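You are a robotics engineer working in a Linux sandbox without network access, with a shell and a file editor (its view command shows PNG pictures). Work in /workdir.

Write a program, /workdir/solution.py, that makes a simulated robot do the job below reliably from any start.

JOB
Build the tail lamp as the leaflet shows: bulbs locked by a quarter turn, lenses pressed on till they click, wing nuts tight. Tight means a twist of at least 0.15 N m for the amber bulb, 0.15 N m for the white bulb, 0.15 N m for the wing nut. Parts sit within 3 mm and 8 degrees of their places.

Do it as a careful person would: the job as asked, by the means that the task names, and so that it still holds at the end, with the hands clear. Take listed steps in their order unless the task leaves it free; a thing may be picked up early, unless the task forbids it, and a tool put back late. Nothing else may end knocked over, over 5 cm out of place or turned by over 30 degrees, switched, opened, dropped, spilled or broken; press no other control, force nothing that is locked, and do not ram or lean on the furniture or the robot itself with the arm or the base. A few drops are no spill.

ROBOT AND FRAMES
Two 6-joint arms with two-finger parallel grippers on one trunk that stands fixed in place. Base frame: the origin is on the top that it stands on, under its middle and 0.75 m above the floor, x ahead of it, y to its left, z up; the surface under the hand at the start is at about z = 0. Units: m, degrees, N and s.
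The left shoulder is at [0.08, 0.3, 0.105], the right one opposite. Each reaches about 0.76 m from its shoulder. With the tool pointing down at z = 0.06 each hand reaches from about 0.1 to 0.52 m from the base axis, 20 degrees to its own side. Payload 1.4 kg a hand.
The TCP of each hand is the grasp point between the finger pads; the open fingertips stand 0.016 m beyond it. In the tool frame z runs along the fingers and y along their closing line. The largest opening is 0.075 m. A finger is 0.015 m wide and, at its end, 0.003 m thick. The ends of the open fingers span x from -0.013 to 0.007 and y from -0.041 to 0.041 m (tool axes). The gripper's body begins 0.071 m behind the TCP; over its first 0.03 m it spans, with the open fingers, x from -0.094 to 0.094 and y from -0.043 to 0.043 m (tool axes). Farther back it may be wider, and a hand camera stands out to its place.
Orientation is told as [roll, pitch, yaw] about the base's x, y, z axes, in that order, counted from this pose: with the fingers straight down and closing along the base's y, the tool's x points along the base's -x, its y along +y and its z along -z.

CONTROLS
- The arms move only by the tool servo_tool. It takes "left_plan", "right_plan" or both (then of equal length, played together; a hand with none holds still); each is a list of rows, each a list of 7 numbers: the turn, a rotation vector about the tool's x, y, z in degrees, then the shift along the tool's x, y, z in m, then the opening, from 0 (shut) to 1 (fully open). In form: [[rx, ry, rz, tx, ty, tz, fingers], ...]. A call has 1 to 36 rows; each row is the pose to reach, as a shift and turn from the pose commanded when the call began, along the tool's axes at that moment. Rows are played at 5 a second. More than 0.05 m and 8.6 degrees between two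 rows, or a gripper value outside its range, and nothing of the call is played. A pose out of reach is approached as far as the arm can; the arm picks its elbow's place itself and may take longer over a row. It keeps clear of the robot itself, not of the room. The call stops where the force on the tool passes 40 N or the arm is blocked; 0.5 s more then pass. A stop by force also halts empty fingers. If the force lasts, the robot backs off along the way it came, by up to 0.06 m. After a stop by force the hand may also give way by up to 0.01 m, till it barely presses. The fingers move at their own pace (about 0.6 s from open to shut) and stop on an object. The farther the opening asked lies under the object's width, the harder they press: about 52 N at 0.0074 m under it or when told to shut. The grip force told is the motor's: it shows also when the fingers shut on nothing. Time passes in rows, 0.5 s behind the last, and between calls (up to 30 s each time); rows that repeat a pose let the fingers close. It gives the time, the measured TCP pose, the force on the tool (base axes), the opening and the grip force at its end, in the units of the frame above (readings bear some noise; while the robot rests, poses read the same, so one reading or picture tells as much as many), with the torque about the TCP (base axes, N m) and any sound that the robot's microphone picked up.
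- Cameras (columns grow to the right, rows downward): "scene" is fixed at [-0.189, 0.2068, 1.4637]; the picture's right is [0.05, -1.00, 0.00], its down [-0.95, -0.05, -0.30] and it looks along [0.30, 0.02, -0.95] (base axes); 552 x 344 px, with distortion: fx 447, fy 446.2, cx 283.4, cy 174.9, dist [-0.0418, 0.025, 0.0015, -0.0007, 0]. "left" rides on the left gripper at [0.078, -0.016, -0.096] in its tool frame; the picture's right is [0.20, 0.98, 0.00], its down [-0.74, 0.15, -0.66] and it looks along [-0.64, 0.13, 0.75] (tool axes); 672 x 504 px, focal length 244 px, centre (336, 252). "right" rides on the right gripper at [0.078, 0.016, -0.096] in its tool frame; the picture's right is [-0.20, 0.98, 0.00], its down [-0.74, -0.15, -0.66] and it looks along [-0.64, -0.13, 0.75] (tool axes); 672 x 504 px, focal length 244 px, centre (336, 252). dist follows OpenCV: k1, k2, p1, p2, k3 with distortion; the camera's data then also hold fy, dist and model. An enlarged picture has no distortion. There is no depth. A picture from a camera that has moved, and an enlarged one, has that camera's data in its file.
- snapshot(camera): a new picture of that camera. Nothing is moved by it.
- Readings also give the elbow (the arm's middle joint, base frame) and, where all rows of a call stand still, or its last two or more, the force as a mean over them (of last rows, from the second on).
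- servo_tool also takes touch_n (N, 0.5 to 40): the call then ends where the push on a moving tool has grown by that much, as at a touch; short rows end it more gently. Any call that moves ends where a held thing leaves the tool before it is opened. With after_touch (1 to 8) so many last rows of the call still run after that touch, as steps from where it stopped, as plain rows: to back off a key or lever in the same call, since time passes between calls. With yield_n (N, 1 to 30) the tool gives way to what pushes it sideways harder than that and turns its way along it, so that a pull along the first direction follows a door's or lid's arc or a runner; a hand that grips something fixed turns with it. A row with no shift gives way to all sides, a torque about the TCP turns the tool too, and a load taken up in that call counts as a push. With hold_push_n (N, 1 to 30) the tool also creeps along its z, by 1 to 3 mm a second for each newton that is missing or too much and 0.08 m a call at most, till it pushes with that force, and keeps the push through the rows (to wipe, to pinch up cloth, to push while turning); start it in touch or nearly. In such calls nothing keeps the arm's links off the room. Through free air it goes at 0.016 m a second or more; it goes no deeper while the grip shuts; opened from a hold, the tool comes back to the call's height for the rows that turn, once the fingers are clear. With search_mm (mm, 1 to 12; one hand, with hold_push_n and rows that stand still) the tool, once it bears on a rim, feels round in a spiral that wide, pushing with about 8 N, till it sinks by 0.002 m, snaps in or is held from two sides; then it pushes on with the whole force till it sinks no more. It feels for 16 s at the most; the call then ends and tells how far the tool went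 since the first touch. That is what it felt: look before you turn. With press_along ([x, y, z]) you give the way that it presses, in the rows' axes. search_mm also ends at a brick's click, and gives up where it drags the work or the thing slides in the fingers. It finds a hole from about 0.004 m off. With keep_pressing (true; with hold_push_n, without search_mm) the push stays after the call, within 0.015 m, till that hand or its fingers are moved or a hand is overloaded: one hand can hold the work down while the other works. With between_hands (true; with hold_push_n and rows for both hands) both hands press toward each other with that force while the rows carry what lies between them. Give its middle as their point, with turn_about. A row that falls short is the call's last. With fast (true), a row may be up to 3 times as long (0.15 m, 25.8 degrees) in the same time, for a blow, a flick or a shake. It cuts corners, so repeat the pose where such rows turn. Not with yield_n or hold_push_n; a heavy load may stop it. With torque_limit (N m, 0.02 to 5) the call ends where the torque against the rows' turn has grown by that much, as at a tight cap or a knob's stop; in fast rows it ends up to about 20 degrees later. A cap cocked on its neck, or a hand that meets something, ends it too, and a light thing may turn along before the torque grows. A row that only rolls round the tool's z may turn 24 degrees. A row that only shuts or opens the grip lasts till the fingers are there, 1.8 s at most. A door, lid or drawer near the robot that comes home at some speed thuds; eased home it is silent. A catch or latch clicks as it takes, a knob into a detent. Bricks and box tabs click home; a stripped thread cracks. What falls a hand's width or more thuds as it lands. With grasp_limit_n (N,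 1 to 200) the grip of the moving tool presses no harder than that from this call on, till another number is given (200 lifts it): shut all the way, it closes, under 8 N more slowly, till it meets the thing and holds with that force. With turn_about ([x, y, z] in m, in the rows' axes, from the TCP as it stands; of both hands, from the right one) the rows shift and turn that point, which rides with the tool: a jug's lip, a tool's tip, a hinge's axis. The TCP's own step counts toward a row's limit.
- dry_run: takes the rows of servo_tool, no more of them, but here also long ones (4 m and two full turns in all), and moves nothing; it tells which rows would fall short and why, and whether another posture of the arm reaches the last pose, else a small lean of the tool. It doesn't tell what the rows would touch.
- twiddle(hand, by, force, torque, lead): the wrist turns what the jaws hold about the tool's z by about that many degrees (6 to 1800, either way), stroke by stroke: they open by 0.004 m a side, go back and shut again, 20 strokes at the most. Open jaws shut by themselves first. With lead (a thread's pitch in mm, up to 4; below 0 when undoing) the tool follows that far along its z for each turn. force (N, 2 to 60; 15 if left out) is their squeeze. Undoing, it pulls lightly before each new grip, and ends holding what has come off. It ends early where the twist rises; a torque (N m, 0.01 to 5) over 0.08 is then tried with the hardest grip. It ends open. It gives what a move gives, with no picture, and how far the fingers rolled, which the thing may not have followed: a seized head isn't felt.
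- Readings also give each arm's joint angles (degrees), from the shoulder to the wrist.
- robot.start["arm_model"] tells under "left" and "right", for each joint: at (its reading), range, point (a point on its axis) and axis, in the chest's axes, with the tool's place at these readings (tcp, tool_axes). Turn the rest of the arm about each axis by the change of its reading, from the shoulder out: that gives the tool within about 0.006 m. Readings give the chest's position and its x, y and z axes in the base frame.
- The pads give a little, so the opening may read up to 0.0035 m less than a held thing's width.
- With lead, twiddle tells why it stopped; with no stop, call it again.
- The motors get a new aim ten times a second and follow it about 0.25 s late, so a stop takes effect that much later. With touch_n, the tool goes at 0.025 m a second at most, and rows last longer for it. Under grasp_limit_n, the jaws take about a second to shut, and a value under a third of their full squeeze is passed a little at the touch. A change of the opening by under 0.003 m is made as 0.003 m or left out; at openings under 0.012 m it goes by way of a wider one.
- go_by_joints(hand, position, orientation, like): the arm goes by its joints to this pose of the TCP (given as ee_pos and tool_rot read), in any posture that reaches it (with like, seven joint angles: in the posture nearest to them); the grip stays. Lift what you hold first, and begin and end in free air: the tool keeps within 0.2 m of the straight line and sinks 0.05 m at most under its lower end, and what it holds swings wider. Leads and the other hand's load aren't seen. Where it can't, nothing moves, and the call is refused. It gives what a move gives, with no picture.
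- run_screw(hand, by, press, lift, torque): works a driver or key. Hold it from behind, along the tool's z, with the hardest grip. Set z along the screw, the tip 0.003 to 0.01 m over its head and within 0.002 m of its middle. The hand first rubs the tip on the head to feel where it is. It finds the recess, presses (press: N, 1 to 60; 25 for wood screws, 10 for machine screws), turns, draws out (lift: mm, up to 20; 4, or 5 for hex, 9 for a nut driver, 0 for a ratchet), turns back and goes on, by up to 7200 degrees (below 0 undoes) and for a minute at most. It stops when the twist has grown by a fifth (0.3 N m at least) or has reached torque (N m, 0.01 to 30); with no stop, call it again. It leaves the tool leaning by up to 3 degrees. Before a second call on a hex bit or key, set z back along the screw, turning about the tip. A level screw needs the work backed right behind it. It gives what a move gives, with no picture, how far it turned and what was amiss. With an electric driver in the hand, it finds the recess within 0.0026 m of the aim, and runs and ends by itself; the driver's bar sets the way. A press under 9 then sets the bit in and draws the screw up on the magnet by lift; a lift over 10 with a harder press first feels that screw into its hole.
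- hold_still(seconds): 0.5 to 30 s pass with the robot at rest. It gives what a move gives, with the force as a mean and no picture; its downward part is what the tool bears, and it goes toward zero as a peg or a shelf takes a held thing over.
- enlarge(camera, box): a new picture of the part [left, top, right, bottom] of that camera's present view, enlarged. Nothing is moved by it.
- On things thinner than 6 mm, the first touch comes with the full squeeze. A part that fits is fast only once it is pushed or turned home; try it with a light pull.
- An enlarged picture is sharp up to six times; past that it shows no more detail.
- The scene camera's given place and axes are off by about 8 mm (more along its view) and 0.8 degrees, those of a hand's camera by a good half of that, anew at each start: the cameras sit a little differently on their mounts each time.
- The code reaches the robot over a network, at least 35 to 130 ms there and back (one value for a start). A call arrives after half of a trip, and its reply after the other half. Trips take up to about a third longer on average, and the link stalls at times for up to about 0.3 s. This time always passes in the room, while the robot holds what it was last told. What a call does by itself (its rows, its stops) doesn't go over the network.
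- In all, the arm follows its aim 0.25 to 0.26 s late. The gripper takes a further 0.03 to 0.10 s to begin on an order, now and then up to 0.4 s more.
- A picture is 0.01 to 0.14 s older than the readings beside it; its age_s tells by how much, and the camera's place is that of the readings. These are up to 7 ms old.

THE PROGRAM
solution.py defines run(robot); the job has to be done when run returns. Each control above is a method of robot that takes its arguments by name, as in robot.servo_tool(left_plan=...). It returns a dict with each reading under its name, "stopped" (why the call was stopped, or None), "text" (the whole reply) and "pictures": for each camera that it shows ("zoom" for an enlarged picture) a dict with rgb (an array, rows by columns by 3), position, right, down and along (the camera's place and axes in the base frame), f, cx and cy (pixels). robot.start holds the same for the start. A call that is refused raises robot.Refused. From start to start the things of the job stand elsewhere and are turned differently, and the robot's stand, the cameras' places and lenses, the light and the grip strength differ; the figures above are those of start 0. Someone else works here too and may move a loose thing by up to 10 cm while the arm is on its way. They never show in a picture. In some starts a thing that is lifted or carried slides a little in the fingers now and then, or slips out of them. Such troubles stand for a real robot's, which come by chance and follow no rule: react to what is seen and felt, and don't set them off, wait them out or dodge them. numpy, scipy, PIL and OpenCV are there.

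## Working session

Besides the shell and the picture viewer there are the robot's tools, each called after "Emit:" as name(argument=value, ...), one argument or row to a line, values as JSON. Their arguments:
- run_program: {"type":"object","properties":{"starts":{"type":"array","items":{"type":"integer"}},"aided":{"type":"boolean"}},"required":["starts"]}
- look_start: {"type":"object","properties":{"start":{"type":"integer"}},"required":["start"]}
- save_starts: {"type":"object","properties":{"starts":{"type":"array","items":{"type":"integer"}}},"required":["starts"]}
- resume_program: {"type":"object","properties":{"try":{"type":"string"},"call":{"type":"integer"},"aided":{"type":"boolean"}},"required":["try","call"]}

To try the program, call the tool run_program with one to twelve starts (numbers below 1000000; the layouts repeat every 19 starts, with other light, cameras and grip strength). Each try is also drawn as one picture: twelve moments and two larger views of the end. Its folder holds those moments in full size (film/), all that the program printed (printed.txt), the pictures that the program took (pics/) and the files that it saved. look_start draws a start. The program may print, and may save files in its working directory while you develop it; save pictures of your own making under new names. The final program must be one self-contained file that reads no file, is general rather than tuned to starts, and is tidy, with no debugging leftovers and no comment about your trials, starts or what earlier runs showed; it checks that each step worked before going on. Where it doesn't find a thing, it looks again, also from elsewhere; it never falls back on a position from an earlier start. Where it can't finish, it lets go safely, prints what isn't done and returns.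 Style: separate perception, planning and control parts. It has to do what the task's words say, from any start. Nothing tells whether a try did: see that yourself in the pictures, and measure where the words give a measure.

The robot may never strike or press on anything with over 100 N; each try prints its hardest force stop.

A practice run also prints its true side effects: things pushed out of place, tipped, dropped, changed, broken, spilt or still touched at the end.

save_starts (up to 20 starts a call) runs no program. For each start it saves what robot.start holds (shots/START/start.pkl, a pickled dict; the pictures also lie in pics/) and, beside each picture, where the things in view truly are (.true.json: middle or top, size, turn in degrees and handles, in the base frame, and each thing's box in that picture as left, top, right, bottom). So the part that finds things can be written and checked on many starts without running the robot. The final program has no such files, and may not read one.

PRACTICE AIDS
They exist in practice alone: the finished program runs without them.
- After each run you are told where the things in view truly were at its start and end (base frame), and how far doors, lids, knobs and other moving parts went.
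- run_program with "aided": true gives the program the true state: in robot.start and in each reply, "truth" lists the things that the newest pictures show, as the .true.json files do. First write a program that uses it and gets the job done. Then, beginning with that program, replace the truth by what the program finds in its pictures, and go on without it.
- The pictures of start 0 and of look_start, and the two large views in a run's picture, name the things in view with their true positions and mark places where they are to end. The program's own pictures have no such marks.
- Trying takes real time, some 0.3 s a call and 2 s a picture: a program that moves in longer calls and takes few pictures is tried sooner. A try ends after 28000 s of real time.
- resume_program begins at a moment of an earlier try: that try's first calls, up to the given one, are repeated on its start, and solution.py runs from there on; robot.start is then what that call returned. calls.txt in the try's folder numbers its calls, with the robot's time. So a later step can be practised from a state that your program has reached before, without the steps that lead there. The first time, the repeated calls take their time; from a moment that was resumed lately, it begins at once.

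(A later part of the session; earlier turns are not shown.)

```bash
cd /workdir; cat mk.py; cat exp/h.py; cat src/z_job.py
```

```text
"""python3 mk.py [exp/x.py] [RUN_startS ckname]: builds the logged program, optionally with a checkpoint."""
import sys,glob,base64,build
ck=None;a=sys.argv[1:];ex=[x for x in a if x.endswith('.py')];a=[x for x in a if x not in ex]
if a:
    f=sorted(glob.glob(glob.glob(f'runs/{a[0]}*')[0]+f'/ck_*{a[1]}.bin'))[-1];print(f);ck=base64.b64encode(open(f,'rb').read()).decode()
s=build.build('exp/h.py',*ex)+f'\nCK={ck!r}\n'
compile(s,'solution.py','exec');open('solution.py','w').write(s)
import pickle,time,io,base64,zlib,traceback,re
np.set_printoptions(precision=2,suppress=True,linewidth=200)
K6=np.array([57.3]*3+[1e3]*3)
OUT=open('out.txt','w')
ALLK={k.name:k for k in STOCK+[LAMP]}
class Tap:
    n=0;clock=0;last=None;use={};truth=[]
    def __init__(s,robot): s.r=robot;s.start=robot.start;s.Refused=robot.Refused
    def __getattr__(s,name):
        f=getattr(s.r,name)
        def call(**kw):
            Tap.n+=1;t=time.time()
            try: r=f(**kw)
            except s.Refused as e: P('   << REFUSED',name,str(e)[:300]);raise
            u=Tap.use.setdefault(name,[0,0,0]);u[0]+=1;u[1]+=time.time()-t;u[2]+=min(30,r.get('clock',Tap.clock)-Tap.clock);Tap.clock=r.get('clock',Tap.clock);Tap.last=r
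            if 'truth' in r and name in('snapshot','enlarge'): Tap.truth=r['truth']
            extra=[l for l in r.get('text','').split('\n') if name not in('snapshot','enlarge') and l.strip() and not re.match(r'\s*(left|right|chest|clock|truth)',l)]
            if extra or r.get('stopped'): P('   <<',name,' | '.join(extra)[:300])
            return r
        return call
def P(*a): print(f'{Tap.n:4d} {Tap.clock:6.1f}',*a,file=OUT,flush=True)
def D6(T,G=np.eye(4)): return difference(T,G)*K6
def _globals():
    g={}
    for k in ALLK.values():
        g['k'+k.name]=k
        for i,gr in enumerate(k.grasps): g[f'g{k.name}{i}']=gr
    for c in(Calibration,Arm,Bench,Thing,Load,Block,Solid,Grasp,Patch): g['c'+c.__name__]=c
    return g
def dump(job,name):
    ids={id(v):k for k,v in _globals().items()};ids[id(job.eyes.robot)]='robot'
    class Pk(pickle.Pickler):
        def persistent_id(s,o): return ids.get(id(o))
    b=io.BytesIO();Pk(b).dump(dict(n=Tap.n,cal=job.calibration.__dict__,bench={k:([(type(c).__name__,{a:(np.float16(x) if a=='aside' else x) for a,x in c.__dict__.items()}) for c in v] if k=='clutter' else v) for k,v in job.bench.__dict__.items()},arms={h:{k:v for k,v in a.__dict__.items() if k!='calibration'} for h,a in job.arms.items()},working=job.hands.working,todo=len(job.to_do),table=job.scout.table))
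    open(f'ck_{Tap.n:04d}_{name}.bin','wb').write(zlib.compress(b.getvalue()));P('CHECKPOINT',name)
def restore(job,blob):
    g=_globals();g['robot']=job.eyes.robot
    class Up(pickle.Unpickler):
        def persistent_load(s,k): return g[k]
    d=Up(io.BytesIO(zlib.decompress(base64.b64decode(blob)))).load();cl=[]
    for n,v in d['bench']['clutter']:
        c=g['c'+n].__new__(g['c'+n]);c.__dict__.update({a:(np.float64(x) if a=='aside' else x) for a,x in v.items()});cl.append(c)
    d['bench']['clutter']=cl
    Tap.n=d['n'];job.calibration.__dict__.update(d['cal']);job.bench.__dict__.update(d['bench']);job.hands.working=d['working'];job.to_do=SEATS[len(SEATS)-d['todo']:];job.scout.table=d['table']
    for h,a in job.arms.items(): a.__dict__.update(d['arms'][h])
REC=[]
def skey(so):
    if so is PALM: return 'PALM'
    for k,f in FINGERS.items():
        if so is f: return f'FINGERS[{k}]'
    for n,k in ALLK.items():
        if so is k.solids: return f'ALLK[{n!r}].solids'
        if so is k.standing_solids: return f'ALLK[{n!r}].standing_solids'
    return '[]'
_fit=fit_outline;DRAW=[False]
def fit_outline(views,T,solids,scene,steps,pivot=None,reaches=None,**kw):
    f=_fit(views,T,solids,scene,steps,pivot,reaches,**kw)
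    if DRAW[0]:
        name=next((k.name.replace(' ','_') for k in ALLK.values() if solids is k.solids or solids is k.standing_solids),'other')
        v=views[0];P('     fit',name,f.count,round(f.score,2),f.step*K6)
        REC.append(dict(n=Tap.n,name=name,cam=v.pose.copy(),f=v.focal,c=v.centre,grip=[(a,skey(b)) for a,b in v.gripper],T=T,solids=skey(solids),scene=[(a,skey(b)) for a,b in scene],steps=steps,pivot=pivot,out=f.pose,score=f.score))
        cv2.imwrite(f'r{Tap.n:04d}.jpg',v.rgb.astype(np.uint8)[...,::-1],[1,94])
    return f
def state(arm,tag=''):
    P('  ST',tag,arm.side[0],'tcp',np.round(arm.tool[:3,3]*1e3,1),'w',round(arm.width*1e3,1),'slack',np.round(arm.slack/DEG,1),'F',arm.force,'T',arm.torque,*(['load',np.round(D6(arm.tool@arm.load.pose),1)] if arm.load else []))
def brief(x):
    if isinstance(x,Arm): return x.side
    if isinstance(x,(Thing,Seat)): return x.kind.name+(str(np.round(x.middle*1e3).astype(int)) if isinstance(x,Thing) else f' y{x.y}')
    if isinstance(x,Kind): return x.name
    if isinstance(x,Hop): return f'HOP {brief(x.part)} {x.arm.side} g{[g is x.grasp for g in x.part.kind.grasps].index(True)} final={x.final} cost {x.cost:.1f} to {np.round(D6(x.target))} q {np.round(x.arm.joints_for(x.start)/DEG)}'
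    if isinstance(x,Shove): return f'SHOVE {brief(x.part)} {x.arm.side} {np.round(x.way*1e3)} q {np.round(x.arm.joints_for(x.start)/DEG)}'
    if isinstance(x,(bool,np.bool_,str,int)) or x is None: return str(x)
    if isinstance(x,(float,np.floating)): return f'{x:.4g}'
    if isinstance(x,np.ndarray) and x.shape==(6,): return str(x*K6)
    if isinstance(x,(tuple,list)) and len(x)<5: return '('+' '.join(map(brief,x))+')'
    return '.'
def trace(cls,*names,st=False,pre=False):
    for name in names:
        def wrap_(f,name=name):
            def g(*a,**k):
                if pre: P('>>',name,*map(brief,a[1:]))
                try: r=f(*a,**k)
                except Trouble as e: P('  !!',name,e);raise
                if not pre or r is not None: P('  ',name,*(map(brief,a[1:]) if not pre and name!='next_move' else ()),'->',brief(r))
                if st: state(a[0] if isinstance(a[0],Arm) else a[1] if isinstance(a[1],Arm) else a[1].arm,name)
                return r
            return g
        setattr(cls,name,wrap_(getattr(cls,name)))
trace(Job,'fill','examine','search','search_everywhere','perform','install','recover',pre=True);trace(Planner,'next_move');trace(Scout,'review','look_for','find_housing');trace(Eyes,'inspect','measure_heading')
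trace(Hands,'close_on','come_down','put_down','sink','push','back_off','shove',st=True);trace(Arm,'settle');trace(Fitter,'line_up','goes_in','resists',st=True);trace(Fitter,'stroke','snaps_home','press_seal','press_lens')
_fill=Job.fill
def fill(job,seat):
    DRAW[0]=True;dump(job,f'seat{len(SEATS)-len(job.to_do)}');_fill(job,seat)
Job.fill=fill
_ts=Scout.take_stock
def take_stock(s,shots):
    d=DRAW[0];DRAW[0]=False;_ts(s,shots);DRAW[0]=d
Scout.take_stock=take_stock
_Job=Job;_run=run
def experiment(job):
    if not CK: job.survey()
    job.assemble();print('BUILT')
def run(robot):
    job=Job(Tap(robot));t0=time.time();c0=time.process_time()
    try:
        if CK: restore(job,CK)
        experiment(job)
    except Trouble as e: P('STOPPED',e);print('STOPPED',e,len(job.to_do))
    except Exception: P(traceback.format_exc());print(traceback.format_exc()[-500:])
    try: job.withdraw()
    except Exception: P(traceback.format_exc())
    P('END real',round(time.time()-t0),'cpu',round(time.process_time()-c0),{k:np.round(v).tolist() for k,v in Tap.use.items()});pickle.dump(REC,open('rec.pkl','wb'))


# ======================================================================================
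# The job
# ======================================================================================

class Job:
    PATIENCE = 7

    def __init__(self, robot):
        model, chest = robot.start["arm_model"], np.array(robot.start["chest position"])
        self.calibration = Calibration({side: (chest + model[side]["point"][0]) * (1, 1, 0) for side in SIDES})
        self.bench = Bench()
        self.arms = {side: Arm(robot, side, self.calibration) for side in SIDES}
        self.eyes = Eyes(robot, self.bench, self.calibration)
        self.scout = Scout(self.bench, self.calibration, self.eyes)
        self.planner = Planner(self.bench, self.calibration, self.arms)
        self.hands = Hands(self.arms, self.planner, self.eyes)
        self.fitter = Fitter(self.planner, self.eyes, self.hands)
        self.to_do = list(SEATS)

    # ---- looking

    def shoot(self, arm):
        return self.scout.shoot(arm, self.planner.other(arm))

    def sweep(self, lean=15 * DEG):
        """Wide pictures of the whole table from both hands."""
        for arm in self.arms.values():
            arm.opening = FULL_OPENING
            self.hands.move(arm, perch(0, 0.17, 0.195, lean))
        return [self.shoot(arm) for arm in self.arms.values() for _ in self.hands.sweep(arm, lean)]

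    def glance(self, point):
        """A wide picture from high over a point, if a hand can get there."""
        for arm in sorted(self.arms.values(), key=lambda arm: norm(arm.foot[:3, 3] - point)
                          - 0.2 * (arm.side in self.hands.working)):
            if self.hands.look_at(arm, point, distances=(0.13, 0.16, 0.2)):
                return [self.shoot(arm)]
        return []

    def survey(self):
        """Finds the housing and all that stands round it, and measures the arms against the housing."""
        shots = [self.shoot(arm) for arm in self.arms.values()] + self.sweep()
        for arm in self.arms.values():
            self.eyes.measure_fingertips(arm)
        if not self.scout.find_housing(shots):
            self.calibration.start_from(np.eye(4))
            shots += self.sweep(30 * DEG)
            if not self.scout.find_housing(shots):
                raise Trouble("the housing was not found")
        self.scout.take_stock(shots)
        for arm in self.arms.values():
            for joints in self.planner.varied_outlooks(arm, EZ * FLOOR, 4):
                self.hands.travel(arm, joints)
                self.eyes.anchor(arm, self.eyes.view(arm))

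    def search(self, kind, near):
        """Looks for a part round where it last was; tells whether it was found."""
        shots = []
        for corner in square(near, 0.05)[[0, 2, 1, 3]]:
            shots += self.glance(np.r_[corner, 0.02])
            if len(shots) > 1 and self.scout.look_for(kind, [self.scout.sight(shot) for shot in shots],
                                                      self.scout.top_near(near, 0.22)):
                return True
        return False

    def search_everywhere(self, kind):
        """Looks over the whole table again, and then from over each part of it."""
        shots = self.sweep()
        self.scout.take_stock(shots)
        for x, y in itertools.product((0.25, 0.45), (-0.5, -0.25, 0, 0.25, 0.5)):
            if not self.bench.loose(kind):
                shots += self.glance(apply(self.calibration.base, (x, y, 0.02)))
        if not self.bench.loose(kind):
            self.scout.take_stock(shots)
        if not self.bench.loose(kind):
            raise Trouble(f"no {kind.name} was found")

    def examine(self, move):
        """Looks closely at a part and its neighbours with the hand that is to move it."""
        arm, part = move.arm, move.part
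        if not self.hands.look_at(arm, part.middle, like=arm.joints_for(move.start)):
            return
        gone = self.scout.review(self.shoot(arm), part.middle)
        if part not in gone and self.eyes.measure(arm, part, 3 * MM, 0.003 / part.kind.reach).score < Eyes.GOOD:
            self.bench.things.remove(part)
            gone.append(part)
        for thing in gone:
            self.search(thing.kind, thing.middle)

    # ---- building

    def install(self, arm, seat, yaw):
        """Sets the load into its seat, makes it fast as its kind needs, and checks it."""
        part = arm.load.part
        self.fitter.set_in(arm, seat, yaw)
        clicks = seat.kind in (AMBER_LENS, RED_LENS, WHITE_LENS)
        clicked = clicks and self.fitter.snaps_home(arm, arm.load.pose[:3, 3])
        self.fitter.leave(arm, seat)
        if seat.kind is SEAL:
            arm = self.fitter.press_seal(part)
        elif seat.kind.turning_grasps:
            arm = self.fitter.tighten(part, seat)
        elif clicks and not clicked:
            arm = self.fitter.press_lens(part)
        part.pose[2, 3] = seat.home
        error = self.eyes.inspect(arm, part)
        if error is None and not (clicks or seat.kind.turning_grasps):
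            self.hands.look_at(arm, part.middle)
            error = self.eyes.inspect(arm, part)
            if error is None:
                raise Trouble(f"the {seat.kind.name} is not seen in its place")
        if error is not None and (norm(error[3:]) > 3 * MM or norm(error[:2]) > 8 * DEG):
            raise Trouble(f"the {seat.kind.name} does not sit in its place")
        part.fitted = True

    def perform(self, move, seat):
        """Makes a move; tells whether that has filled the seat."""
        if isinstance(move, Shove):
            self.hands.shove(move)
            return False
        self.hands.take(move)
        if move.final:
            self.install(move.arm, seat, yaw_of(move.target))
        else:
            self.hands.put_down(move.arm, move.target)
        return move.final

    def recover(self):
        """Gets the hands clear and empty after a failed move, and finds what has fallen from them."""
        for arm in self.arms.values():
            lost = self.hands.back_off(arm) if arm.side in self.hands.working else None
            if lost:
                self.bench.things.remove(lost)
                self.search(lost.kind, lost.middle)
            elif arm.load:
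                self.hands.put_down(arm, self.planner.stop_for(arm))

    def fill(self, seat):
        """Works at a seat, planning anew after every look and move, till a part sits in it."""
        done, failed, examined, shaken = [], [], [], False
        for _ in range(40):
            move = None
            try:
                if shaken:
                    self.recover()
                    examined, shaken = [], False
                if not self.bench.loose(seat.kind):
                    self.search_everywhere(seat.kind)
                move = self.planner.next_move(seat, done, failed)
                if (move.part, move.arm) not in examined:
                    examined.append((move.part, move.arm))
                    self.examine(move)
                elif self.perform(move, seat):
                    return
                else:
                    done, examined = done + [move], []
            except Trouble:
                failed, shaken = failed + [move], True
                if len(failed) >= self.PATIENCE:
                    raise
        raise Trouble(f"the {seat.kind.name} was moved about to no avail")

    def assemble(self):
        while self.to_do:
            self.fill(self.to_do[0])
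            self.to_do.pop(0)

    def withdraw(self):
        """Puts down what a hand still holds and parks both arms."""
        for arm in sorted(self.arms.values(), key=lambda arm: arm.side not in self.hands.working):
            for _ in range(3):
                try:
                    self.hands.back_off(arm)
                    if arm.load:
                        self.hands.put_down(arm, self.planner.stop_for(arm))
                    self.hands.park(arm)
                    break
                except Trouble as trouble:
                    print(f"The {arm.side} arm is not clear yet: {trouble}.")


def run(robot):
    job = Job(robot)
    try:
        job.survey()
        job.assemble()
        print("The tail lamp is built.")
    except Trouble as trouble:
        print(f"Stopped: {trouble}. Not fitted: {', '.join(seat.kind.name for seat in job.to_do)}.")
    finally:
        job.withdraw()
```

```bash
cd /workdir; python3 mk.py; cat src/a_geometry.py src/b_kinematics.py src/c_solids.py src/d_models.py
```

```text
"""Builds the tail lamp of the leaflet with two soft arms and their hand cameras.

The file has five parts: geometry and models, perception, planning, control and the job's steps.
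Lengths are in metres and angles in radians; a pose is a 4 x 4 matrix.
"""
import copy
import heapq
import itertools
from dataclasses import dataclass, field

import cv2
import numpy as np
from scipy.ndimage import distance_transform_edt
from scipy.spatial import ConvexHull
from scipy.spatial.transform import Rotation

# ======================================================================================
# Geometry
# ======================================================================================

MM = 1e-3
DEG = np.pi / 180
EX, EY, EZ = np.eye(3)
TOOL_DOWN = np.diag([-1.0, 1.0, -1.0])
SIDES = ("left", "right")


class Trouble(Exception):
    """A step did not work out."""


def pose(position=(0, 0, 0), axes=None):
    T = np.eye(4)
    T[:3, 3] = position
    if axes is not None:
        T[:3, :3] = axes
    return T


def rot(vector):
    return cv2.Rodrigues(np.asarray(vector, float))[0]


def rotvec(axes):
    return Rotation.from_matrix(axes[..., :3, :3]).as_rotvec()


def flat(x, y, yaw=0.0, z=0.0):
    return pose((x, y, z), rot(EZ * yaw))


def yaw_of(T):
    return np.arctan2(T[1, 0], T[0, 0])


def inv(T):
    return pose(-T[:3, :3].T @ T[:3, 3], T[:3, :3].T)


def apply(T, points):
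    return np.asarray(points) @ T[:3, :3].T + T[:3, 3]


def shifted(T, shift):
    return pose(T[:3, 3] + shift, T[:3, :3])


def nudged(T, step):
    """T turned about its own origin by step[:3] and shifted by step[3:], both in the outer axes."""
    return pose(T[:3, 3] + step[3:], rot(step[:3]) @ T[:3, :3])


def difference(goal, T):
    """The step that nudges T to goal."""
    return np.r_[rotvec(goal[:3, :3] @ T[:3, :3].T), goal[:3, 3] - T[:3, 3]]


def lever(arm):
    """Turns a step about one point into the same step about a point that lies so far from it."""
    A = np.eye(6)
    A[3:, :3] = np.cross(np.eye(3), arm).T
    return A


def norm(vector):
    return np.linalg.norm(vector, axis=-1)


def unit(vector):
    return vector / norm(vector)[..., None]


def wrap(angle, period=2 * np.pi):
    return (angle + period / 2) % period - period / 2


def tilt_of(T):
    return np.arccos(np.clip(T[2, 2], -1, 1))


def square(centre, half):
    return np.asarray(centre)[:2] + half * np.array([(-1, -1), (1, -1), (1, 1), (-1, 1)])


def axis_turns(axis, angles):
    """Rotation matrices about the x, y or z axis (0, 1, 2) for an array of angles."""
    i, j = (axis + 1) % 3, (axis + 2) % 3
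    R = np.zeros(np.shape(angles) + (3, 3))
    R[..., axis, axis] = 1
    R[..., i, i] = R[..., j, j] = np.cos(angles)
    R[..., j, i] = np.sin(angles)
    R[..., i, j] = -R[..., j, i]
    return R


# ======================================================================================
# The arms' kinematics
# ======================================================================================

SHOULDER = np.array([0.02, 0.0, 0.105])
UPPER_ARM = np.array([0.0, 0.0, 0.264])
FOREARM = np.array([0.245, 0.0, 0.06])
WRIST = np.array([0.0, 0.0, -0.074])
TOOL = np.array([0.044, 0.0, 0.1662])
JOINT_LOW = np.array([-148, -88, 2, -88, -88, -118]) * DEG
JOINT_HIGH = np.array([148, 118, 175, 88, 88, 118]) * DEG
JOINT_SIGN = {"left": np.array([-1, 1, 1, 1, 1, -1]), "right": np.array([1, 1, 1, 1, -1, 1])}
JOINT_ZERO = np.array([0, 0, 0, 0, 90, 0])
MOUNT = {
    "left": pose((0.0781, -0.0164, -0.096), rot(EZ * -11.7 * DEG) @ rot(EY * -41.05 * DEG) @ rot(EZ * 90 * DEG)),
    "right": pose((0.0781, 0.016, -0.0955), rot(EZ * 11.7 * DEG) @ rot(EY * -41.05 * DEG) @ rot(EZ * 90 * DEG)),
}


def chain(q):
    """Tool poses, joint points and joint axes for joint angles q (..., 6), in the frame of the arm's foot."""
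    q = np.asarray(q, float)
    swing = axis_turns(2, q[..., 0])
    upper = swing @ axis_turns(1, q[..., 1])
    fore = upper @ axis_turns(1, q[..., 2] - np.pi / 2)
    hand = fore @ axis_turns(1, q[..., 3] - np.pi / 2)
    tool = hand @ axis_turns(0, q[..., 4]) @ TOOL_DOWN @ axis_turns(2, q[..., 5])
    shoulder = swing @ SHOULDER
    elbow = shoulder + upper @ UPPER_ARM
    bend = elbow + fore @ FOREARM
    wrist = bend + hand @ WRIST
    T = np.zeros(q.shape[:-1] + (4, 4))
    T[..., :3, :3], T[..., :3, 3], T[..., 3, 3] = tool, wrist + tool @ TOOL, 1
    across = swing[..., 1]
    points = np.stack([0 * shoulder, shoulder, elbow, bend, wrist, wrist], -2)
    axes = np.stack([swing[..., 2], across, across, across, hand[..., 0], tool[..., 2]], -2)
    return T, points, axes


def solve_chain(T):
    """Joint angles (..., 6) for tool poses in the frame of the arm's foot; NaN where too far."""
    wrist = T[..., :3, 3] - T[..., :3, :3] @ TOOL
    swing = np.arctan2(wrist[..., 1], wrist[..., 0])
    M = axis_turns(2, -swing) @ T[..., :3, :3] @ TOOL_DOWN
    pitch = np.arctan2(M[..., 0, 2], M[..., 2, 2])
    lean = -np.arcsin(np.clip(M[..., 1, 2], -1, 1))
    roll = -np.arctan2(M[..., 1, 0], M[..., 1, 1])
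    r = norm(wrist[..., :2]) - SHOULDER[0] - WRIST[2] * np.sin(pitch)
    z = wrist[..., 2] - SHOULDER[2] - WRIST[2] * np.cos(pitch)
    a, b = UPPER_ARM[2], norm(FOREARM)
    cosine = (r * r + z * z - a * a - b * b) / (2 * a * b)
    fold = np.arccos(np.where(np.abs(cosine) < 1, cosine, np.nan))
    shoulder = np.arctan2(r, z) - np.arctan2(b * np.sin(fold), a + b * np.cos(fold))
    elbow = fold + np.arctan2(FOREARM[2], FOREARM[0])
    return np.stack([swing, shoulder, elbow, pitch + np.pi - shoulder - elbow, lean, roll], -1)


def joint_room(q):
    """How far joint angles are from the nearest end of a range; negative beyond it or out of reach."""
    return np.nan_to_num(np.minimum(q - JOINT_LOW, JOINT_HIGH - q).min(-1), nan=-1.0)


def jacobian(q, point=None):
    """Turn and shift (6 x 6) of a point riding with the tool per radian of each joint, in the foot's frame."""
    T, points, axes = chain(q)
    at = T[:3, 3] if point is None else apply(T, point)
    return np.vstack([axes.T, np.cross(axes, at - points).T])


# ======================================================================================
# Solids: convex pieces for the pictures, blocks and balls for keeping clear
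# ======================================================================================

COLOURS = {
    "table": (125, 160, 125), "wood": (175, 130, 85), "dark": (72, 66, 66), "brass": (125, 100, 40),
    "yellow": (235, 190, 50), "white": (230, 225, 210), "amber": (230, 125, 25), "red": (160, 25, 25),
    "rubber": (175, 172, 165), "steel": (190, 185, 175), "finger": (58, 56, 54), "paper": (235, 222, 200),
    "frosted": (160, 180, 155), "unknown": (128, 128, 128),
}
MATERIAL = {name: index for index, name in enumerate(COLOURS)}
VARIED = [MATERIAL[name] for name in ("brass", "steel", "paper", "unknown")]


class Solid:
    """The convex hull of some points. Only the outlines of traced solids are sought in pictures."""

    def __init__(self, points, material, traced=True):
        hull = ConvexHull(points)
        self.points = np.asarray(points, float)
        self.planes = np.unique(np.round(hull.equations, 6), axis=0).astype(np.float32)
        self.centre = (self.points.min(0) + self.points.max(0)) / 2
        self.radius = norm(self.points - self.centre).max()
        self.material, self.traced = MATERIAL[material], traced

    def depth_along(self, origin, rays):
        """Where each ray enters the solid, in lengths of the ray; infinite for a miss."""
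        height = self.planes[:, :3] @ origin + self.planes[:, 3]
        slope = rays @ self.planes[:, :3].T
        at = -height / np.where(np.abs(slope) < 1e-9, 1e-9, slope)
        enter = np.where(slope <= -1e-9, at, -np.inf).max(1)
        leave = np.where(slope > -1e-9, at, np.inf).min(1)
        return np.where((enter < leave) & (enter > 0), enter, np.inf)


class Rim:
    """A round edge of a shiny part. It hides nothing, and shows where its face (outward, upward) is toward the eye."""

    radius, material, traced = 0.0, MATERIAL["steel"], True

    def __init__(self, radius, height, face=(0, 1), y=0.0):
        self.points = lathe([(radius, height)], y=y, sides=48)
        self.centre = self.points.mean(0)
        self.faces = face[0] * unit(self.points - self.centre) + face[1] * EZ


def prism(outline, low, high):
    return np.array([(x, y, z) for z in (low, high) for x, y in outline])


def slab(half_x, half_y, low, high, x=0.0, y=0.0, corner=0.0):
    turns = np.array([0, 30, 60, 90] if corner else [0]) * DEG
    return prism([(x + i * (half_x - corner + corner * np.cos(a)), y + j * (half_y - corner + corner * np.sin(a)))
                  for i in (-1, 1) for j in (-1, 1) for a in turns], low, high)


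def bevelled(half_x, half_y, low, high, bevel=MM):
    return np.vstack([slab(half_x, half_y - bevel, low + bevel, high - bevel),
                      slab(half_x - bevel, half_y, low + bevel, high - bevel),
                      slab(half_x - bevel, half_y - bevel, low, high)])


def lathe(profile, x=0.0, y=0.0, sides=24):
    """Rings of (radius, height) round an upright axis."""
    turns = np.arange(sides) * 2 * np.pi / sides
    ring = np.c_[np.cos(turns), np.sin(turns)] * (1 + (np.pi / sides) ** 2 / 3)
    return np.vstack([np.c_[ring * radius + (x, y), np.full(sides, z)] for radius, z in profile])


def frame_along(start, end):
    """A pose at start whose z points to end."""
    z = unit(np.subtract(end, start, dtype=float))
    x = unit(np.cross(EY if abs(z[1]) < 0.9 else EZ, z))
    return pose(start, np.c_[x, np.cross(z, x), z])


def rod(start, end, radius):
    length = norm(np.subtract(end, start))
    return apply(frame_along(start, end), lathe([(radius, 0), (radius, length)], sides=10))


@dataclass
class Block:
    """A box whose upright edges may be rounded, as far as to a cylinder."""
    pose: np.ndarray
    half: tuple
    corner: float = 0.0

    def placed(self, T):
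        return Block(T @ self.pose, self.half, self.corner)

    def solid(self):
        return Solid(apply(self.pose, slab(*self.half[:2], -self.half[2], self.half[2], corner=0.99 * self.corner)),
                     "unknown")

    def distance(self, points):
        beyond = np.abs((points - self.pose[:3, 3]) @ self.pose[:3, :3]) - self.half
        x, y = beyond[..., 0] + self.corner, beyond[..., 1] + self.corner
        aside = np.hypot(np.maximum(x, 0), np.maximum(y, 0)) + np.minimum(np.maximum(x, y), 0) - self.corner
        above = beyond[..., 2]
        return np.hypot(np.maximum(aside, 0), np.maximum(above, 0)) + np.minimum(np.maximum(aside, above), 0)


class Patch:
    """Cells of a grid on the table on which something of a certain height stands."""

    def __init__(self, cells, low, cell, height):
        self.aside, self.low, self.cell, self.height = distance_transform_edt(~cells, cell) - cell / 2, low, cell, height
        self.pose, self.half = np.eye(4), (10.0, 10.0, height)

    def distance(self, points):
        at = np.clip(np.round((points[..., :2] - self.low) / self.cell).astype(int), 0, np.array(self.aside.shape) - 1)
        return np.hypot(np.maximum(self.aside[at[..., 0], at[..., 1]], 0), np.maximum(points[..., 2] - self.height, 0))


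def block(half_x, half_y, low, high, x=0.0, y=0.0, corner=0.0):
    return Block(pose((x, y, (low + high) / 2)), (half_x, half_y, (high - low) / 2), corner)


def post(radius, low, high, x=0.0, y=0.0):
    return block(radius, radius, low, high, x, y, radius)


def beam(start, end, radius):
    half = norm(np.subtract(end, start)) / 2
    return Block(frame_along(start, end) @ pose(EZ * half), (radius, radius, half + radius / 2), radius)


def beads(start, end, radius, pitch):
    """Balls (x, y, z, radius) in a row."""
    count = int(np.ceil(norm(np.subtract(end, start)) / pitch)) + 1
    return np.c_[np.linspace(start, end, count), np.full(count, radius)]


# ======================================================================================
# Models of the gripper, the station and the parts
# ======================================================================================

FULL_OPENING = 0.075
FINGERTIP = 0.016
# Cuts through a finger, in mm: height over its tip, least and greatest x, inner and outer face from the pad.
FINGER_CUTS = MM * np.array([(0, -3.8, 3.7, 0.6, 2.0), (2, -6.5, 6.3, 0, 2.9), (20, -20, 6.5, 0, 6),
                             (44, -39, 7, 1, 13.5), (58, -65, 7, 1.5, 22), (71, -88, 8, 2, 30)])


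def finger_solids(side):
    def cut(height, back, front, inner, outer):
        return [(x, side * y, FINGERTIP - height) for x in (back, front) for y in (inner, outer)]
    cuts = [cut(*row) for row in FINGER_CUTS]
    return [Solid(sum(cuts[:3], []), "finger")] + [Solid(a + b, "finger", False) for a, b in zip(cuts[2:], cuts[3:])]


FINGERS = {side: finger_solids(side) for side in (-1, 1)}
PALM = [Solid(slab(0.045, 0.056, -0.1, -0.064, -0.04), "finger", False)]


def gripper_scene(width):
    """The gripper's solids in the tool frame."""
    return [(pose(EY * side * width / 2), solids) for side, solids in FINGERS.items()] + [(np.eye(4), PALM)]


def gripper_balls(width):
    """Balls that fill the gripper, in the tool frame; those far from the fingertips have room to spare."""
    rows = []
    for height in MM * np.array([1.5, 7, 14, 22, 31, 41, 52, 63]):
        back, front, _, outer = (np.interp(height, FINGER_CUTS[:, 0], FINGER_CUTS[:, k]) for k in range(1, 5))
        radius = outer / 2
        rows += [beads((back + radius, side * (width / 2 + radius), FINGERTIP - height),
                       (front - radius, side * (width / 2 + radius), FINGERTIP - height),
                       radius + height / 30, max(5 * MM, 1.6 * radius)) for side in (-1, 1)]
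    rows += [beads((-0.078, y, -0.074), (-0.006, y, -0.074), 0.02, 0.025) for y in (-0.04, -0.014, 0.014, 0.04)]
    rows += [beads((-0.044, 0, -0.105), (-0.044, 0, -0.135), 0.038, 0.03),
             beads((0.0, 0, -0.12), (0.06, 0, -0.108), 0.018, 0.02),
             beads((0.086, -0.016, -0.105), (0.086, 0.016, -0.105), 0.024, 0.04)]
    return np.vstack(rows)


# The world is the housing's frame: origin on the table under its middle, y toward the amber end, z up.
BOARD_TOP, FLOOR, WALL_TOP, SOCKET_TOP, STUD_TOP = 0.018, 0.032, 0.042, 0.046, 0.045
SOCKETS, STUDS = (0.062, 0.0, -0.062), (0.126, -0.126)
WALL_CUT = [(0.0035, FLOOR - MM), (0.0035, 0.04), (0.002, 0.0419), (0, 0.0419), (0, FLOOR - MM)]
CABLE_WAY = MM * np.array([(33, -70, 24), (48, -69, 19), (60, -80, 6), (70, -105, 3), (70, -135, 4)])
CABLE = [Solid(slab(0.008, 0.012, 0, 0.011, 0.07, -0.147), "white", False),
         *(Solid(rod(a, b, 0.0024), "dark", False) for a, b in zip(CABLE_WAY, CABLE_WAY[1:]))]
HOUSING = [
    *CABLE,
    Solid(bevelled(0.0477, 0.1498, 0, BOARD_TOP), "wood"),
    Solid(bevelled(0.0197, 0.1418, BOARD_TOP, FLOOR), "dark"),
    Solid(bevelled(0.0327, 0.0947, BOARD_TOP, FLOOR), "dark"),
    *(Solid([(side * (0.032 - inset), y, z) for inset, z in WALL_CUT for y in (-0.094, 0.094)], "dark")
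      for side in (-1, 1)),
    *(Solid([(x, side * (0.094 - inset), z) for inset, z in WALL_CUT for x in (-0.032, 0.032)], "dark")
      for side in (-1, 1)),
    *(Solid(lathe([(0.01, FLOOR), (0.01, SOCKET_TOP)], y=y), "brass") for y in SOCKETS),
    *(Rim(0.01, SOCKET_TOP, (0.7, 0), y) for y in SOCKETS), *(Rim(0.0079, 0.045, (-0.7, 0.7), y) for y in SOCKETS),
    *(Solid(lathe([(0.0029, FLOOR), (0.0029, 0.0437), (0.002, STUD_TOP)], y=y, sides=12), "brass") for y in STUDS),
]
HOUSING_BLOCKS = [
    block(0.048, 0.15, -0.02, BOARD_TOP), block(0.02, 0.142, 0, FLOOR), block(0.033, 0.095, 0, FLOOR),
    *(block(0.0015, 0.094, 0, WALL_TOP, x=x) for x in (-0.0305, 0.0305)),
    *(block(0.032, 0.0015, 0, WALL_TOP, y=y) for y in (-0.0925, 0.0925)),
    *(post(0.01, 0, SOCKET_TOP, y=y) for y in SOCKETS), *(post(0.003, 0, STUD_TOP, y=y) for y in STUDS),
    block(0.008, 0.012, 0, 0.011, 0.07, -0.147), *(beam(a, b, 0.003) for a, b in zip(CABLE_WAY, CABLE_WAY[1:])),
]
ROBOT_BLOCKS = [post(0.048, -0.02, 0.08), post(0.035, 0, 0.7, x=-0.01)]
FOOT_BLOCKS = [block(0.04, 0.102, -0.02, 0.012), post(0.04, 0, 0.07), post(0.062, 0.055, 0.15)]


def arm_blocks(arm):
    T, points, _ = chain(arm.joints)
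    points, tool = apply(arm.foot, points), arm.foot @ T
    return [beam(a, b, 0.05) for a, b in zip(points[1:4], points[2:5])] + [
        Block(tool @ pose((-0.005, 0, -0.09)), (0.11, 0.07, 0.11), 0.03)]


def tool_axes(yaw, lean=0.0):
    """Fingers down, turned by yaw, then leant about the closing line; a positive lean lowers the camera."""
    return rot(EZ * yaw) @ TOOL_DOWN @ rot(EY * -lean)


@dataclass
class Grasp:
    """The tool's pose in a part's frame, the width that it holds and the opening on the way there."""
    tool: np.ndarray
    width: float
    opening: float
    fitting: bool = True
    cost: float = 0.0


def pinch(at, depth, yaw, lean, width, opening, bank=0, rest=np.eye(4), **more):
    """A grasp whose pads meet at a point, with the fingertips so far beyond it.

    Angles are in degrees and count from the upright as the part lies in the given rest.
    """
    axes = rest[:3, :3].T @ tool_axes(yaw * DEG, lean * DEG) @ rot(EX * bank * DEG)
    return Grasp(pose(at - axes @ (-depth / 6, 0, FINGERTIP - depth), axes), width, opening, **more)


@dataclass(eq=False)
class Kind:
    """A kind of thing. Its frame has the origin in the middle of its underside as it is fitted, z up.

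    It is looked for in its rests, and may be put down in its stops. Only parts have grasps.
    A part that is screwed in also has grasps to turn it with, in the order of their lean.
    """
    name: str
    solids: list
    blocks: list
    folds: int
    balls: np.ndarray = None
    grasps: list = ()
    squeeze: float = 0.0
    rests: list = (np.eye(4),)
    stops: list = (np.eye(4),)
    standing_solids: list = None
    front: list = None
    turning_grasps: list = ()

    def __post_init__(self):
        points = np.vstack([solid.points for solid in self.solids])
        self.middle = (points.min(0) + points.max(0)) / 2
        self.reach = norm(points - self.middle).max()

    def looks(self, T):
        return self.standing_solids if self.standing_solids and tilt_of(T) < 45 * DEG else self.solids

    def period(self, T):
        """After what turn about the upright it looks the same again."""
        return 2 * np.pi if tilt_of(T) > 30 * DEG else 2 * np.pi / self.folds if self.folds else 0.0

    def twins(self, T):
        """The poses in which the part looks the same as in T; no folds means that it is round."""
        if not self.folds and tilt_of(T) > 30 * DEG:
            across = unit(np.cross(EZ, T[:3, 2]))
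            return np.array([pose(T[:3, 3], np.c_[np.cross(y, T[:3, 2]), y, T[:3, 2]]) for y in (across, -across)])
        count = self.folds or 24
        return np.array([T @ flat(0, 0, 2 * np.pi * k / count) for k in range(count)])

    @staticmethod
    def settled(T):
        """How a part comes to rest that is let go on the table: from a small tilt it rights itself."""
        return flat(*T[:2, 3], yaw_of(T)) if tilt_of(T) < 30 * DEG else T


def seal_kind():
    bars = [(0.0022, 0.087, x, 0) for x in (-0.026, 0.026)] + [(0.025, 0.0022, 0, y) for y in (-0.088, 0.088)]
    bars += [(0.027, 0.0073, 0, y) for y in (-0.031, 0.031)]
    rim = [(-0.026, -0.088, 0.0015), (0.026, -0.088, 0.0015), (0.026, 0.088, 0.0015), (-0.026, 0.088, 0.0015)]
    return Kind("seal", [Solid(slab(a, b, 0, 0.003, x, y), "rubber") for a, b, x, y in bars],
                [block(a, b, 0, 0.003, x, y) for a, b, x, y in bars], 2,
                np.vstack([beads(a, b, 0.002, 0.015) for a, b in zip(rim, rim[1:] + rim[:1])]),
                [pinch((0, y, 0.0015), 0.004, 0, lean, 0.014, 0.026)
                 for y in (-0.031, 0.031) for lean in (0, 10, 20, 30)], 30, [pose(EZ * 0.012), np.eye(4)])


def reflector_kind():
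    ring = lathe([(0.016, 0.007)], sides=10)
    looks = [Solid(lathe([(0.023, 0), (0.023, 0.014)]), "steel", False), Rim(0.023, 0.014), Rim(0.0218, 0.014),
             Rim(0.0104, 0.003, (-0.69, 0.72)), Rim(0.023, 0, (1, 0))]
    return Kind("reflector", looks, [post(0.023, 0, 0.014)], 0, np.c_[ring, np.full(10, 0.007)],
                [pinch((0, 0, 0.0105), 0.0042 - abs(lean) / 3e4, 0, lean, 0.046, 0.062, fitting=abs(lean) < 20)
                 for lean in (0, 15, -15, 30, -30, 42)], 30)


def bulb_kind(colour):
    neck = MM * np.array([(7.3, 16), (8.3, 19.1)])
    globe = MM * np.array([(8.3, 19.1), (11.7, 25), (12.95, 31), (12.4, 37), (9.3, 42.5), (5.3, 45), (1, 46)])
    cap = MM * np.array([(6.6, 0.4), (7.4, 1.2), (7.4, 16)])
    glass = [Solid(lathe(neck), colour), Solid(lathe(globe), colour), Rim(0.0074, 0.016, (1, 0))]
    lying, centre = pose((-0.0227, 0, 0.0073), rot(EY * 80 * DEG)), EZ * 0.033
    grasps = [pinch(centre, 0.008, 0, lean, 0.026, 0.042, cost=float(-70 < lean < -15))
              for lean in (0, 15, -15, 30, -30, 38, -38, 44, -44, 52, -52, 60, -60, 80, -80, 100, -100, 115, -115)]
    cramped = dict(rest=lying, fitting=False, cost=1.5)
    for lean in (0, 20, -20):
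        grasps += [pinch(centre, 0.005, yaw, lean, 0.026, 0.035, bank, **cramped)
                   for yaw in (0, 30, 150, 180, 210, 330) for bank in (0, 18, -18)]
        grasps += [pinch(EZ * 0.023, 0.005, yaw, lean, 0.046, 0.056, **cramped) for yaw in (90, 270)]
        grasps += [pinch(EZ * 0.007, 0.005, 180, lean, 0.015, 0.024, **cramped)]
    return Kind(colour + " bulb", glass + [Solid(lathe(cap), "steel", False)],
                [post(0.0075, 0, 0.02), post(0.013, 0.023, 0.044)], 0,
                np.array([(*centre, 0.013), (0, 0, 0.018, 0.0075), (0, 0, 0.007, 0.007)]), grasps, 25,
                [lying, pose(EZ * 0.004)], [lying], glass + [Solid(lathe(cap), "steel")],
                turning_grasps=[pinch(centre, 0.008, 0, lean, 0.026, 0.04) for lean in range(-12, 25, 4)])


def lens_kind(colour):
    cap = np.vstack([slab(half, half, 0.046, top, corner=0.003)
                     for half, top in MM * np.array([(27.75, 48), (27.15, 49.9), (25.7, 50.7)])])
    walls = Solid(slab(0.02775, 0.02775, 0, 0.046, corner=0.003), "frosted" if colour == "white" else colour)
    corners = np.array(list(itertools.product((-0.021, 0, 0.021), (-0.021, 0, 0.021), (0.008, 0.026, 0.044))))
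    return Kind(colour + " lens", [walls, Solid(cap, colour)], [block(0.028, 0.028, 0, 0.052, corner=0.003)], 4,
                np.c_[corners, np.full(27, 0.008)],
                [pinch((0, 0, 0.038), 0.012, 0, lean, 0.056, FULL_OPENING, fitting=abs(lean) < 20)
                 for lean in (0, 15, -15, 30, -30, 45, -45, 55)], 45)


def guard_kind():
    bends = [(0.1035, 0.002), (0.098, 0.0076), (0.098, 0.055), (0.0922, 0.061)]
    line = bends + [(-y, z) for y, z in bends[::-1]]
    wires = [((x, *a), (x, *b)) for x in (-0.014, 0.014) for a, b in zip(line, line[1:])]
    wires += [((-0.014, y, 0.061), (0.014, y, 0.061)) for y in (-0.031, 0.031)]
    soles = [beads((-0.015, y, 0.0025), (0.015, y, 0.0025), 0.0025, 0.01) for y in (-0.136, -0.118, 0.118, 0.136)]
    grasps = [pinch((0, 0, 0.061), 0.0045, 0, lean, 0.066, FULL_OPENING) for lean in (0, 12)]
    grasps += [pinch((0, y, 0.061), 0.009, 90, lean, 0.032, 0.056, fitting=False, cost=abs(y) * 20)
               for y in (0, -0.045, 0.045, -0.075, 0.075) for lean in (0, 20, 40)]
    return Kind("guard", [Solid(slab(0.018, 0.02, 0, 0.003, y=y, corner=0.002), "yellow") for y in (-0.118, 0.118)]
                + [Solid(rod(a, b, 0.002), "yellow") for a, b in wires],
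                [block(0.018, 0.02, 0, 0.003, y=y) for y in (-0.118, 0.118)] + [beam(a, b, 0.002) for a, b in wires],
                2, np.vstack(soles + [beads(a, b, 0.002, 0.016) for a, b in wires]), grasps, 45)


def nut_kind():
    wing = MM * np.array([(6, 1.7), (11, 4), (15.9, 10.9), (15.8, 15.7), (13, 17.6), (9.2, 16.6), (5, 9.8)])

    def wings(corners, faces):
        return [Solid([(side * x, y, z) for x, z in corners for y in faces], "steel") for side in (-1, 1)]

    lying = wings(wing, (0.0013, 0.0015)) + [Solid(lathe([(0.0065, 0), (0.0065, 0.0102)]), "steel")]
    standing = wings(wing[3:], (-0.0015, 0.0015)) + [Solid(lathe([(0.0065, 0.0099), (0.0065, 0.0102)]), "steel")]
    grasps = [pinch((0, 0, 0.007), 0.004, 0, lean, 0.013, 0.026) for lean in (0, 15, -15, 28, -28)]
    grasps += [pinch((0, 0, 0.013), 0.0025, 90, lean, 0.032, 0.046, fitting=False)
               for lean in (0, 20, -20, 54, -54, 60, -60, 75, -75, 90, -90, 110, -110)]
    rests = [pose((0, 0.009, 0.0065), rot(EX * 90 * DEG)), np.eye(4)]
    return Kind("wing nut", lying, [post(0.0065, 0, 0.01), block(0.016, 0.0015, 0.004, 0.0176)], 2,
                np.array([(0, 0, 0.0055, 0.0055), (0.012, 0, 0.013, 0.004), (-0.012, 0, 0.013, 0.004)]), grasps, 40,
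                rests, rests + [pose(EZ * 0.0025, rot(EX * 22 * DEG))], standing,
                turning_grasps=[pinch(EZ * 0.008, 0.003 - abs(lean) / 5e4, 0, lean, 0.013, 0.02) for lean in range(-8, 37, 4)])


def leaflet_kind():
    """A board that leans back on a stand; the origin is the middle of its lower edge."""
    lean = rot(EY * 27 * DEG)
    tent = [(x, y, z) for x, z in ((0, 0), (0, 0.004), (0.133, 0.265), (0.193, 0)) for y in (-0.21, 0.21)]
    blocks = [Block(pose(lean @ (0.028, 0, 0.149), lean), (0.03, 0.213, 0.151)), block(0.04, 0.213, 0, 0.2, 0.153)]
    front = [Solid([(x, y + side, z) for x, z in ((0, 0), (0, 0.004), (0.05, 0.102), (0.05, 0)) for side in (-0.07, 0.07)],
                   "paper") for y in (-0.14, 0, 0.14)]
    return Kind("leaflet", front + [Solid(tent, "paper", False)], blocks, 1, front=[Solid(tent[:6], "paper")])


def seal_rest_kind():
    pieces = [(0.031, 0.07, 0, 0.004, 0, 0)] + [(0.031, 0.004, 0, 0.012, 0, y) for y in (-0.0575, 0.0575)]
    return Kind("seal rest", [Solid(slab(*piece), "wood") for piece in pieces], [block(*piece) for piece in pieces], 2)


LAMP = Kind("housing", HOUSING, HOUSING_BLOCKS, 2)
HOLDER = Kind("bulb holder", [Solid(bevelled(0.0783, 0.0185, 0, 0.0155), "wood")], [block(0.0785, 0.0185, 0, 0.0157)], 2)
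LEAFLET, SEAL_REST = leaflet_kind(), seal_rest_kind()
SEAL, REFLECTOR, GUARD, NUT = seal_kind(), reflector_kind(), guard_kind(), nut_kind()
AMBER_BULB, WHITE_BULB = bulb_kind("amber"), bulb_kind("white")
AMBER_LENS, RED_LENS, WHITE_LENS = lens_kind("amber"), lens_kind("red"), lens_kind("white")


@dataclass
class Seat:
    """Where a part belongs. The heights are those of its underside on the way in."""
    kind: Kind
    y: float
    approach: float  # clear over what is already there
    mouth: float  # where it can first catch on something
    rest: float  # set in
    home: float  # pressed or screwed down
    heading: float  # how exactly it has to be turned on the way in
    release: float  # the opening that lets go of it there

    def goals(self):
        """The poses in which the part can be let go there; a nut may face any way."""
        yaws = np.arange(0, np.pi - DEG, 15 * DEG) if self.kind is NUT else [0.0]
        return [flat(0, self.y, yaw, self.rest + 2 * MM) for yaw in yaws]


SEATS = [
    Seat(SEAL, 0.0, 0.056, 0.041, 0.0345, FLOOR, 0.4 * DEG, 0.022),
    *(Seat(REFLECTOR, y, 0.062, SOCKET_TOP, FLOOR, FLOOR, 5 * DEG, 0.052) for y in SOCKETS),
    *(Seat(kind, y, 0.062, SOCKET_TOP, 0.0355, 0.0345, 5 * DEG, 0.04)
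      for kind, y in zip((AMBER_BULB, WHITE_BULB, WHITE_BULB), SOCKETS)),
    *(Seat(kind, y, 0.092, 0.046, 0.038, 0.035, 0.7 * DEG, 0.066)
      for kind, y in zip((AMBER_LENS, RED_LENS, WHITE_LENS), SOCKETS)),
    Seat(GUARD, 0.0, 0.08, STUD_TOP, FLOOR, FLOOR, 0.2 * DEG, FULL_OPENING),
    *(Seat(NUT, y, 0.068, STUD_TOP, 0.041, 0.035, 3 * DEG, 0.021) for y in STUDS),
]


@dataclass(eq=False)
class Thing:
    """Something on the bench."""
    kind: Kind
    pose: np.ndarray
    fitted: bool = False

    @property
    def middle(self):
        return apply(self.pose, self.kind.middle)

    def gap_to(self, blocks, shift=(0, 0, 0)):
        centres = apply(self.pose, self.kind.balls[:, :3]) + shift
        return min((piece.distance(centres) - self.kind.balls[:, 3]).min() for piece in blocks)


@dataclass
class Load:
    """A part in the fingers, with its pose in the tool's frame as it was gripped and as it was last seen."""
    part: Thing
    grasp: Grasp
    gripped: np.ndarray
    pose: np.ndarray
    width: float


class Bench:
    """What is known to stand on the table, and what else has to be kept clear of."""

    def __init__(self):
        self.housing = Thing(LAMP, np.eye(4))
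        self.things = [self.housing]
        self.top, self.clutter = None, []

    def changed(self, without, *added):
        bench = copy.copy(self)
        bench.things = [thing for thing in self.things if thing is not without] + list(added)
        return bench

    def loose(self, kind=None):
        return [thing for thing in self.things if thing.kind.grasps and not thing.fitted and kind in (None, thing.kind)]

    def scene(self, *without):
        return [(thing.pose, thing.kind.looks(thing.pose)) for thing in self.things if thing not in without]

    def blocks(self, *without):
        return self.clutter + [piece.placed(thing.pose) for thing in self.things if thing not in without
                               for piece in thing.kind.blocks]
```

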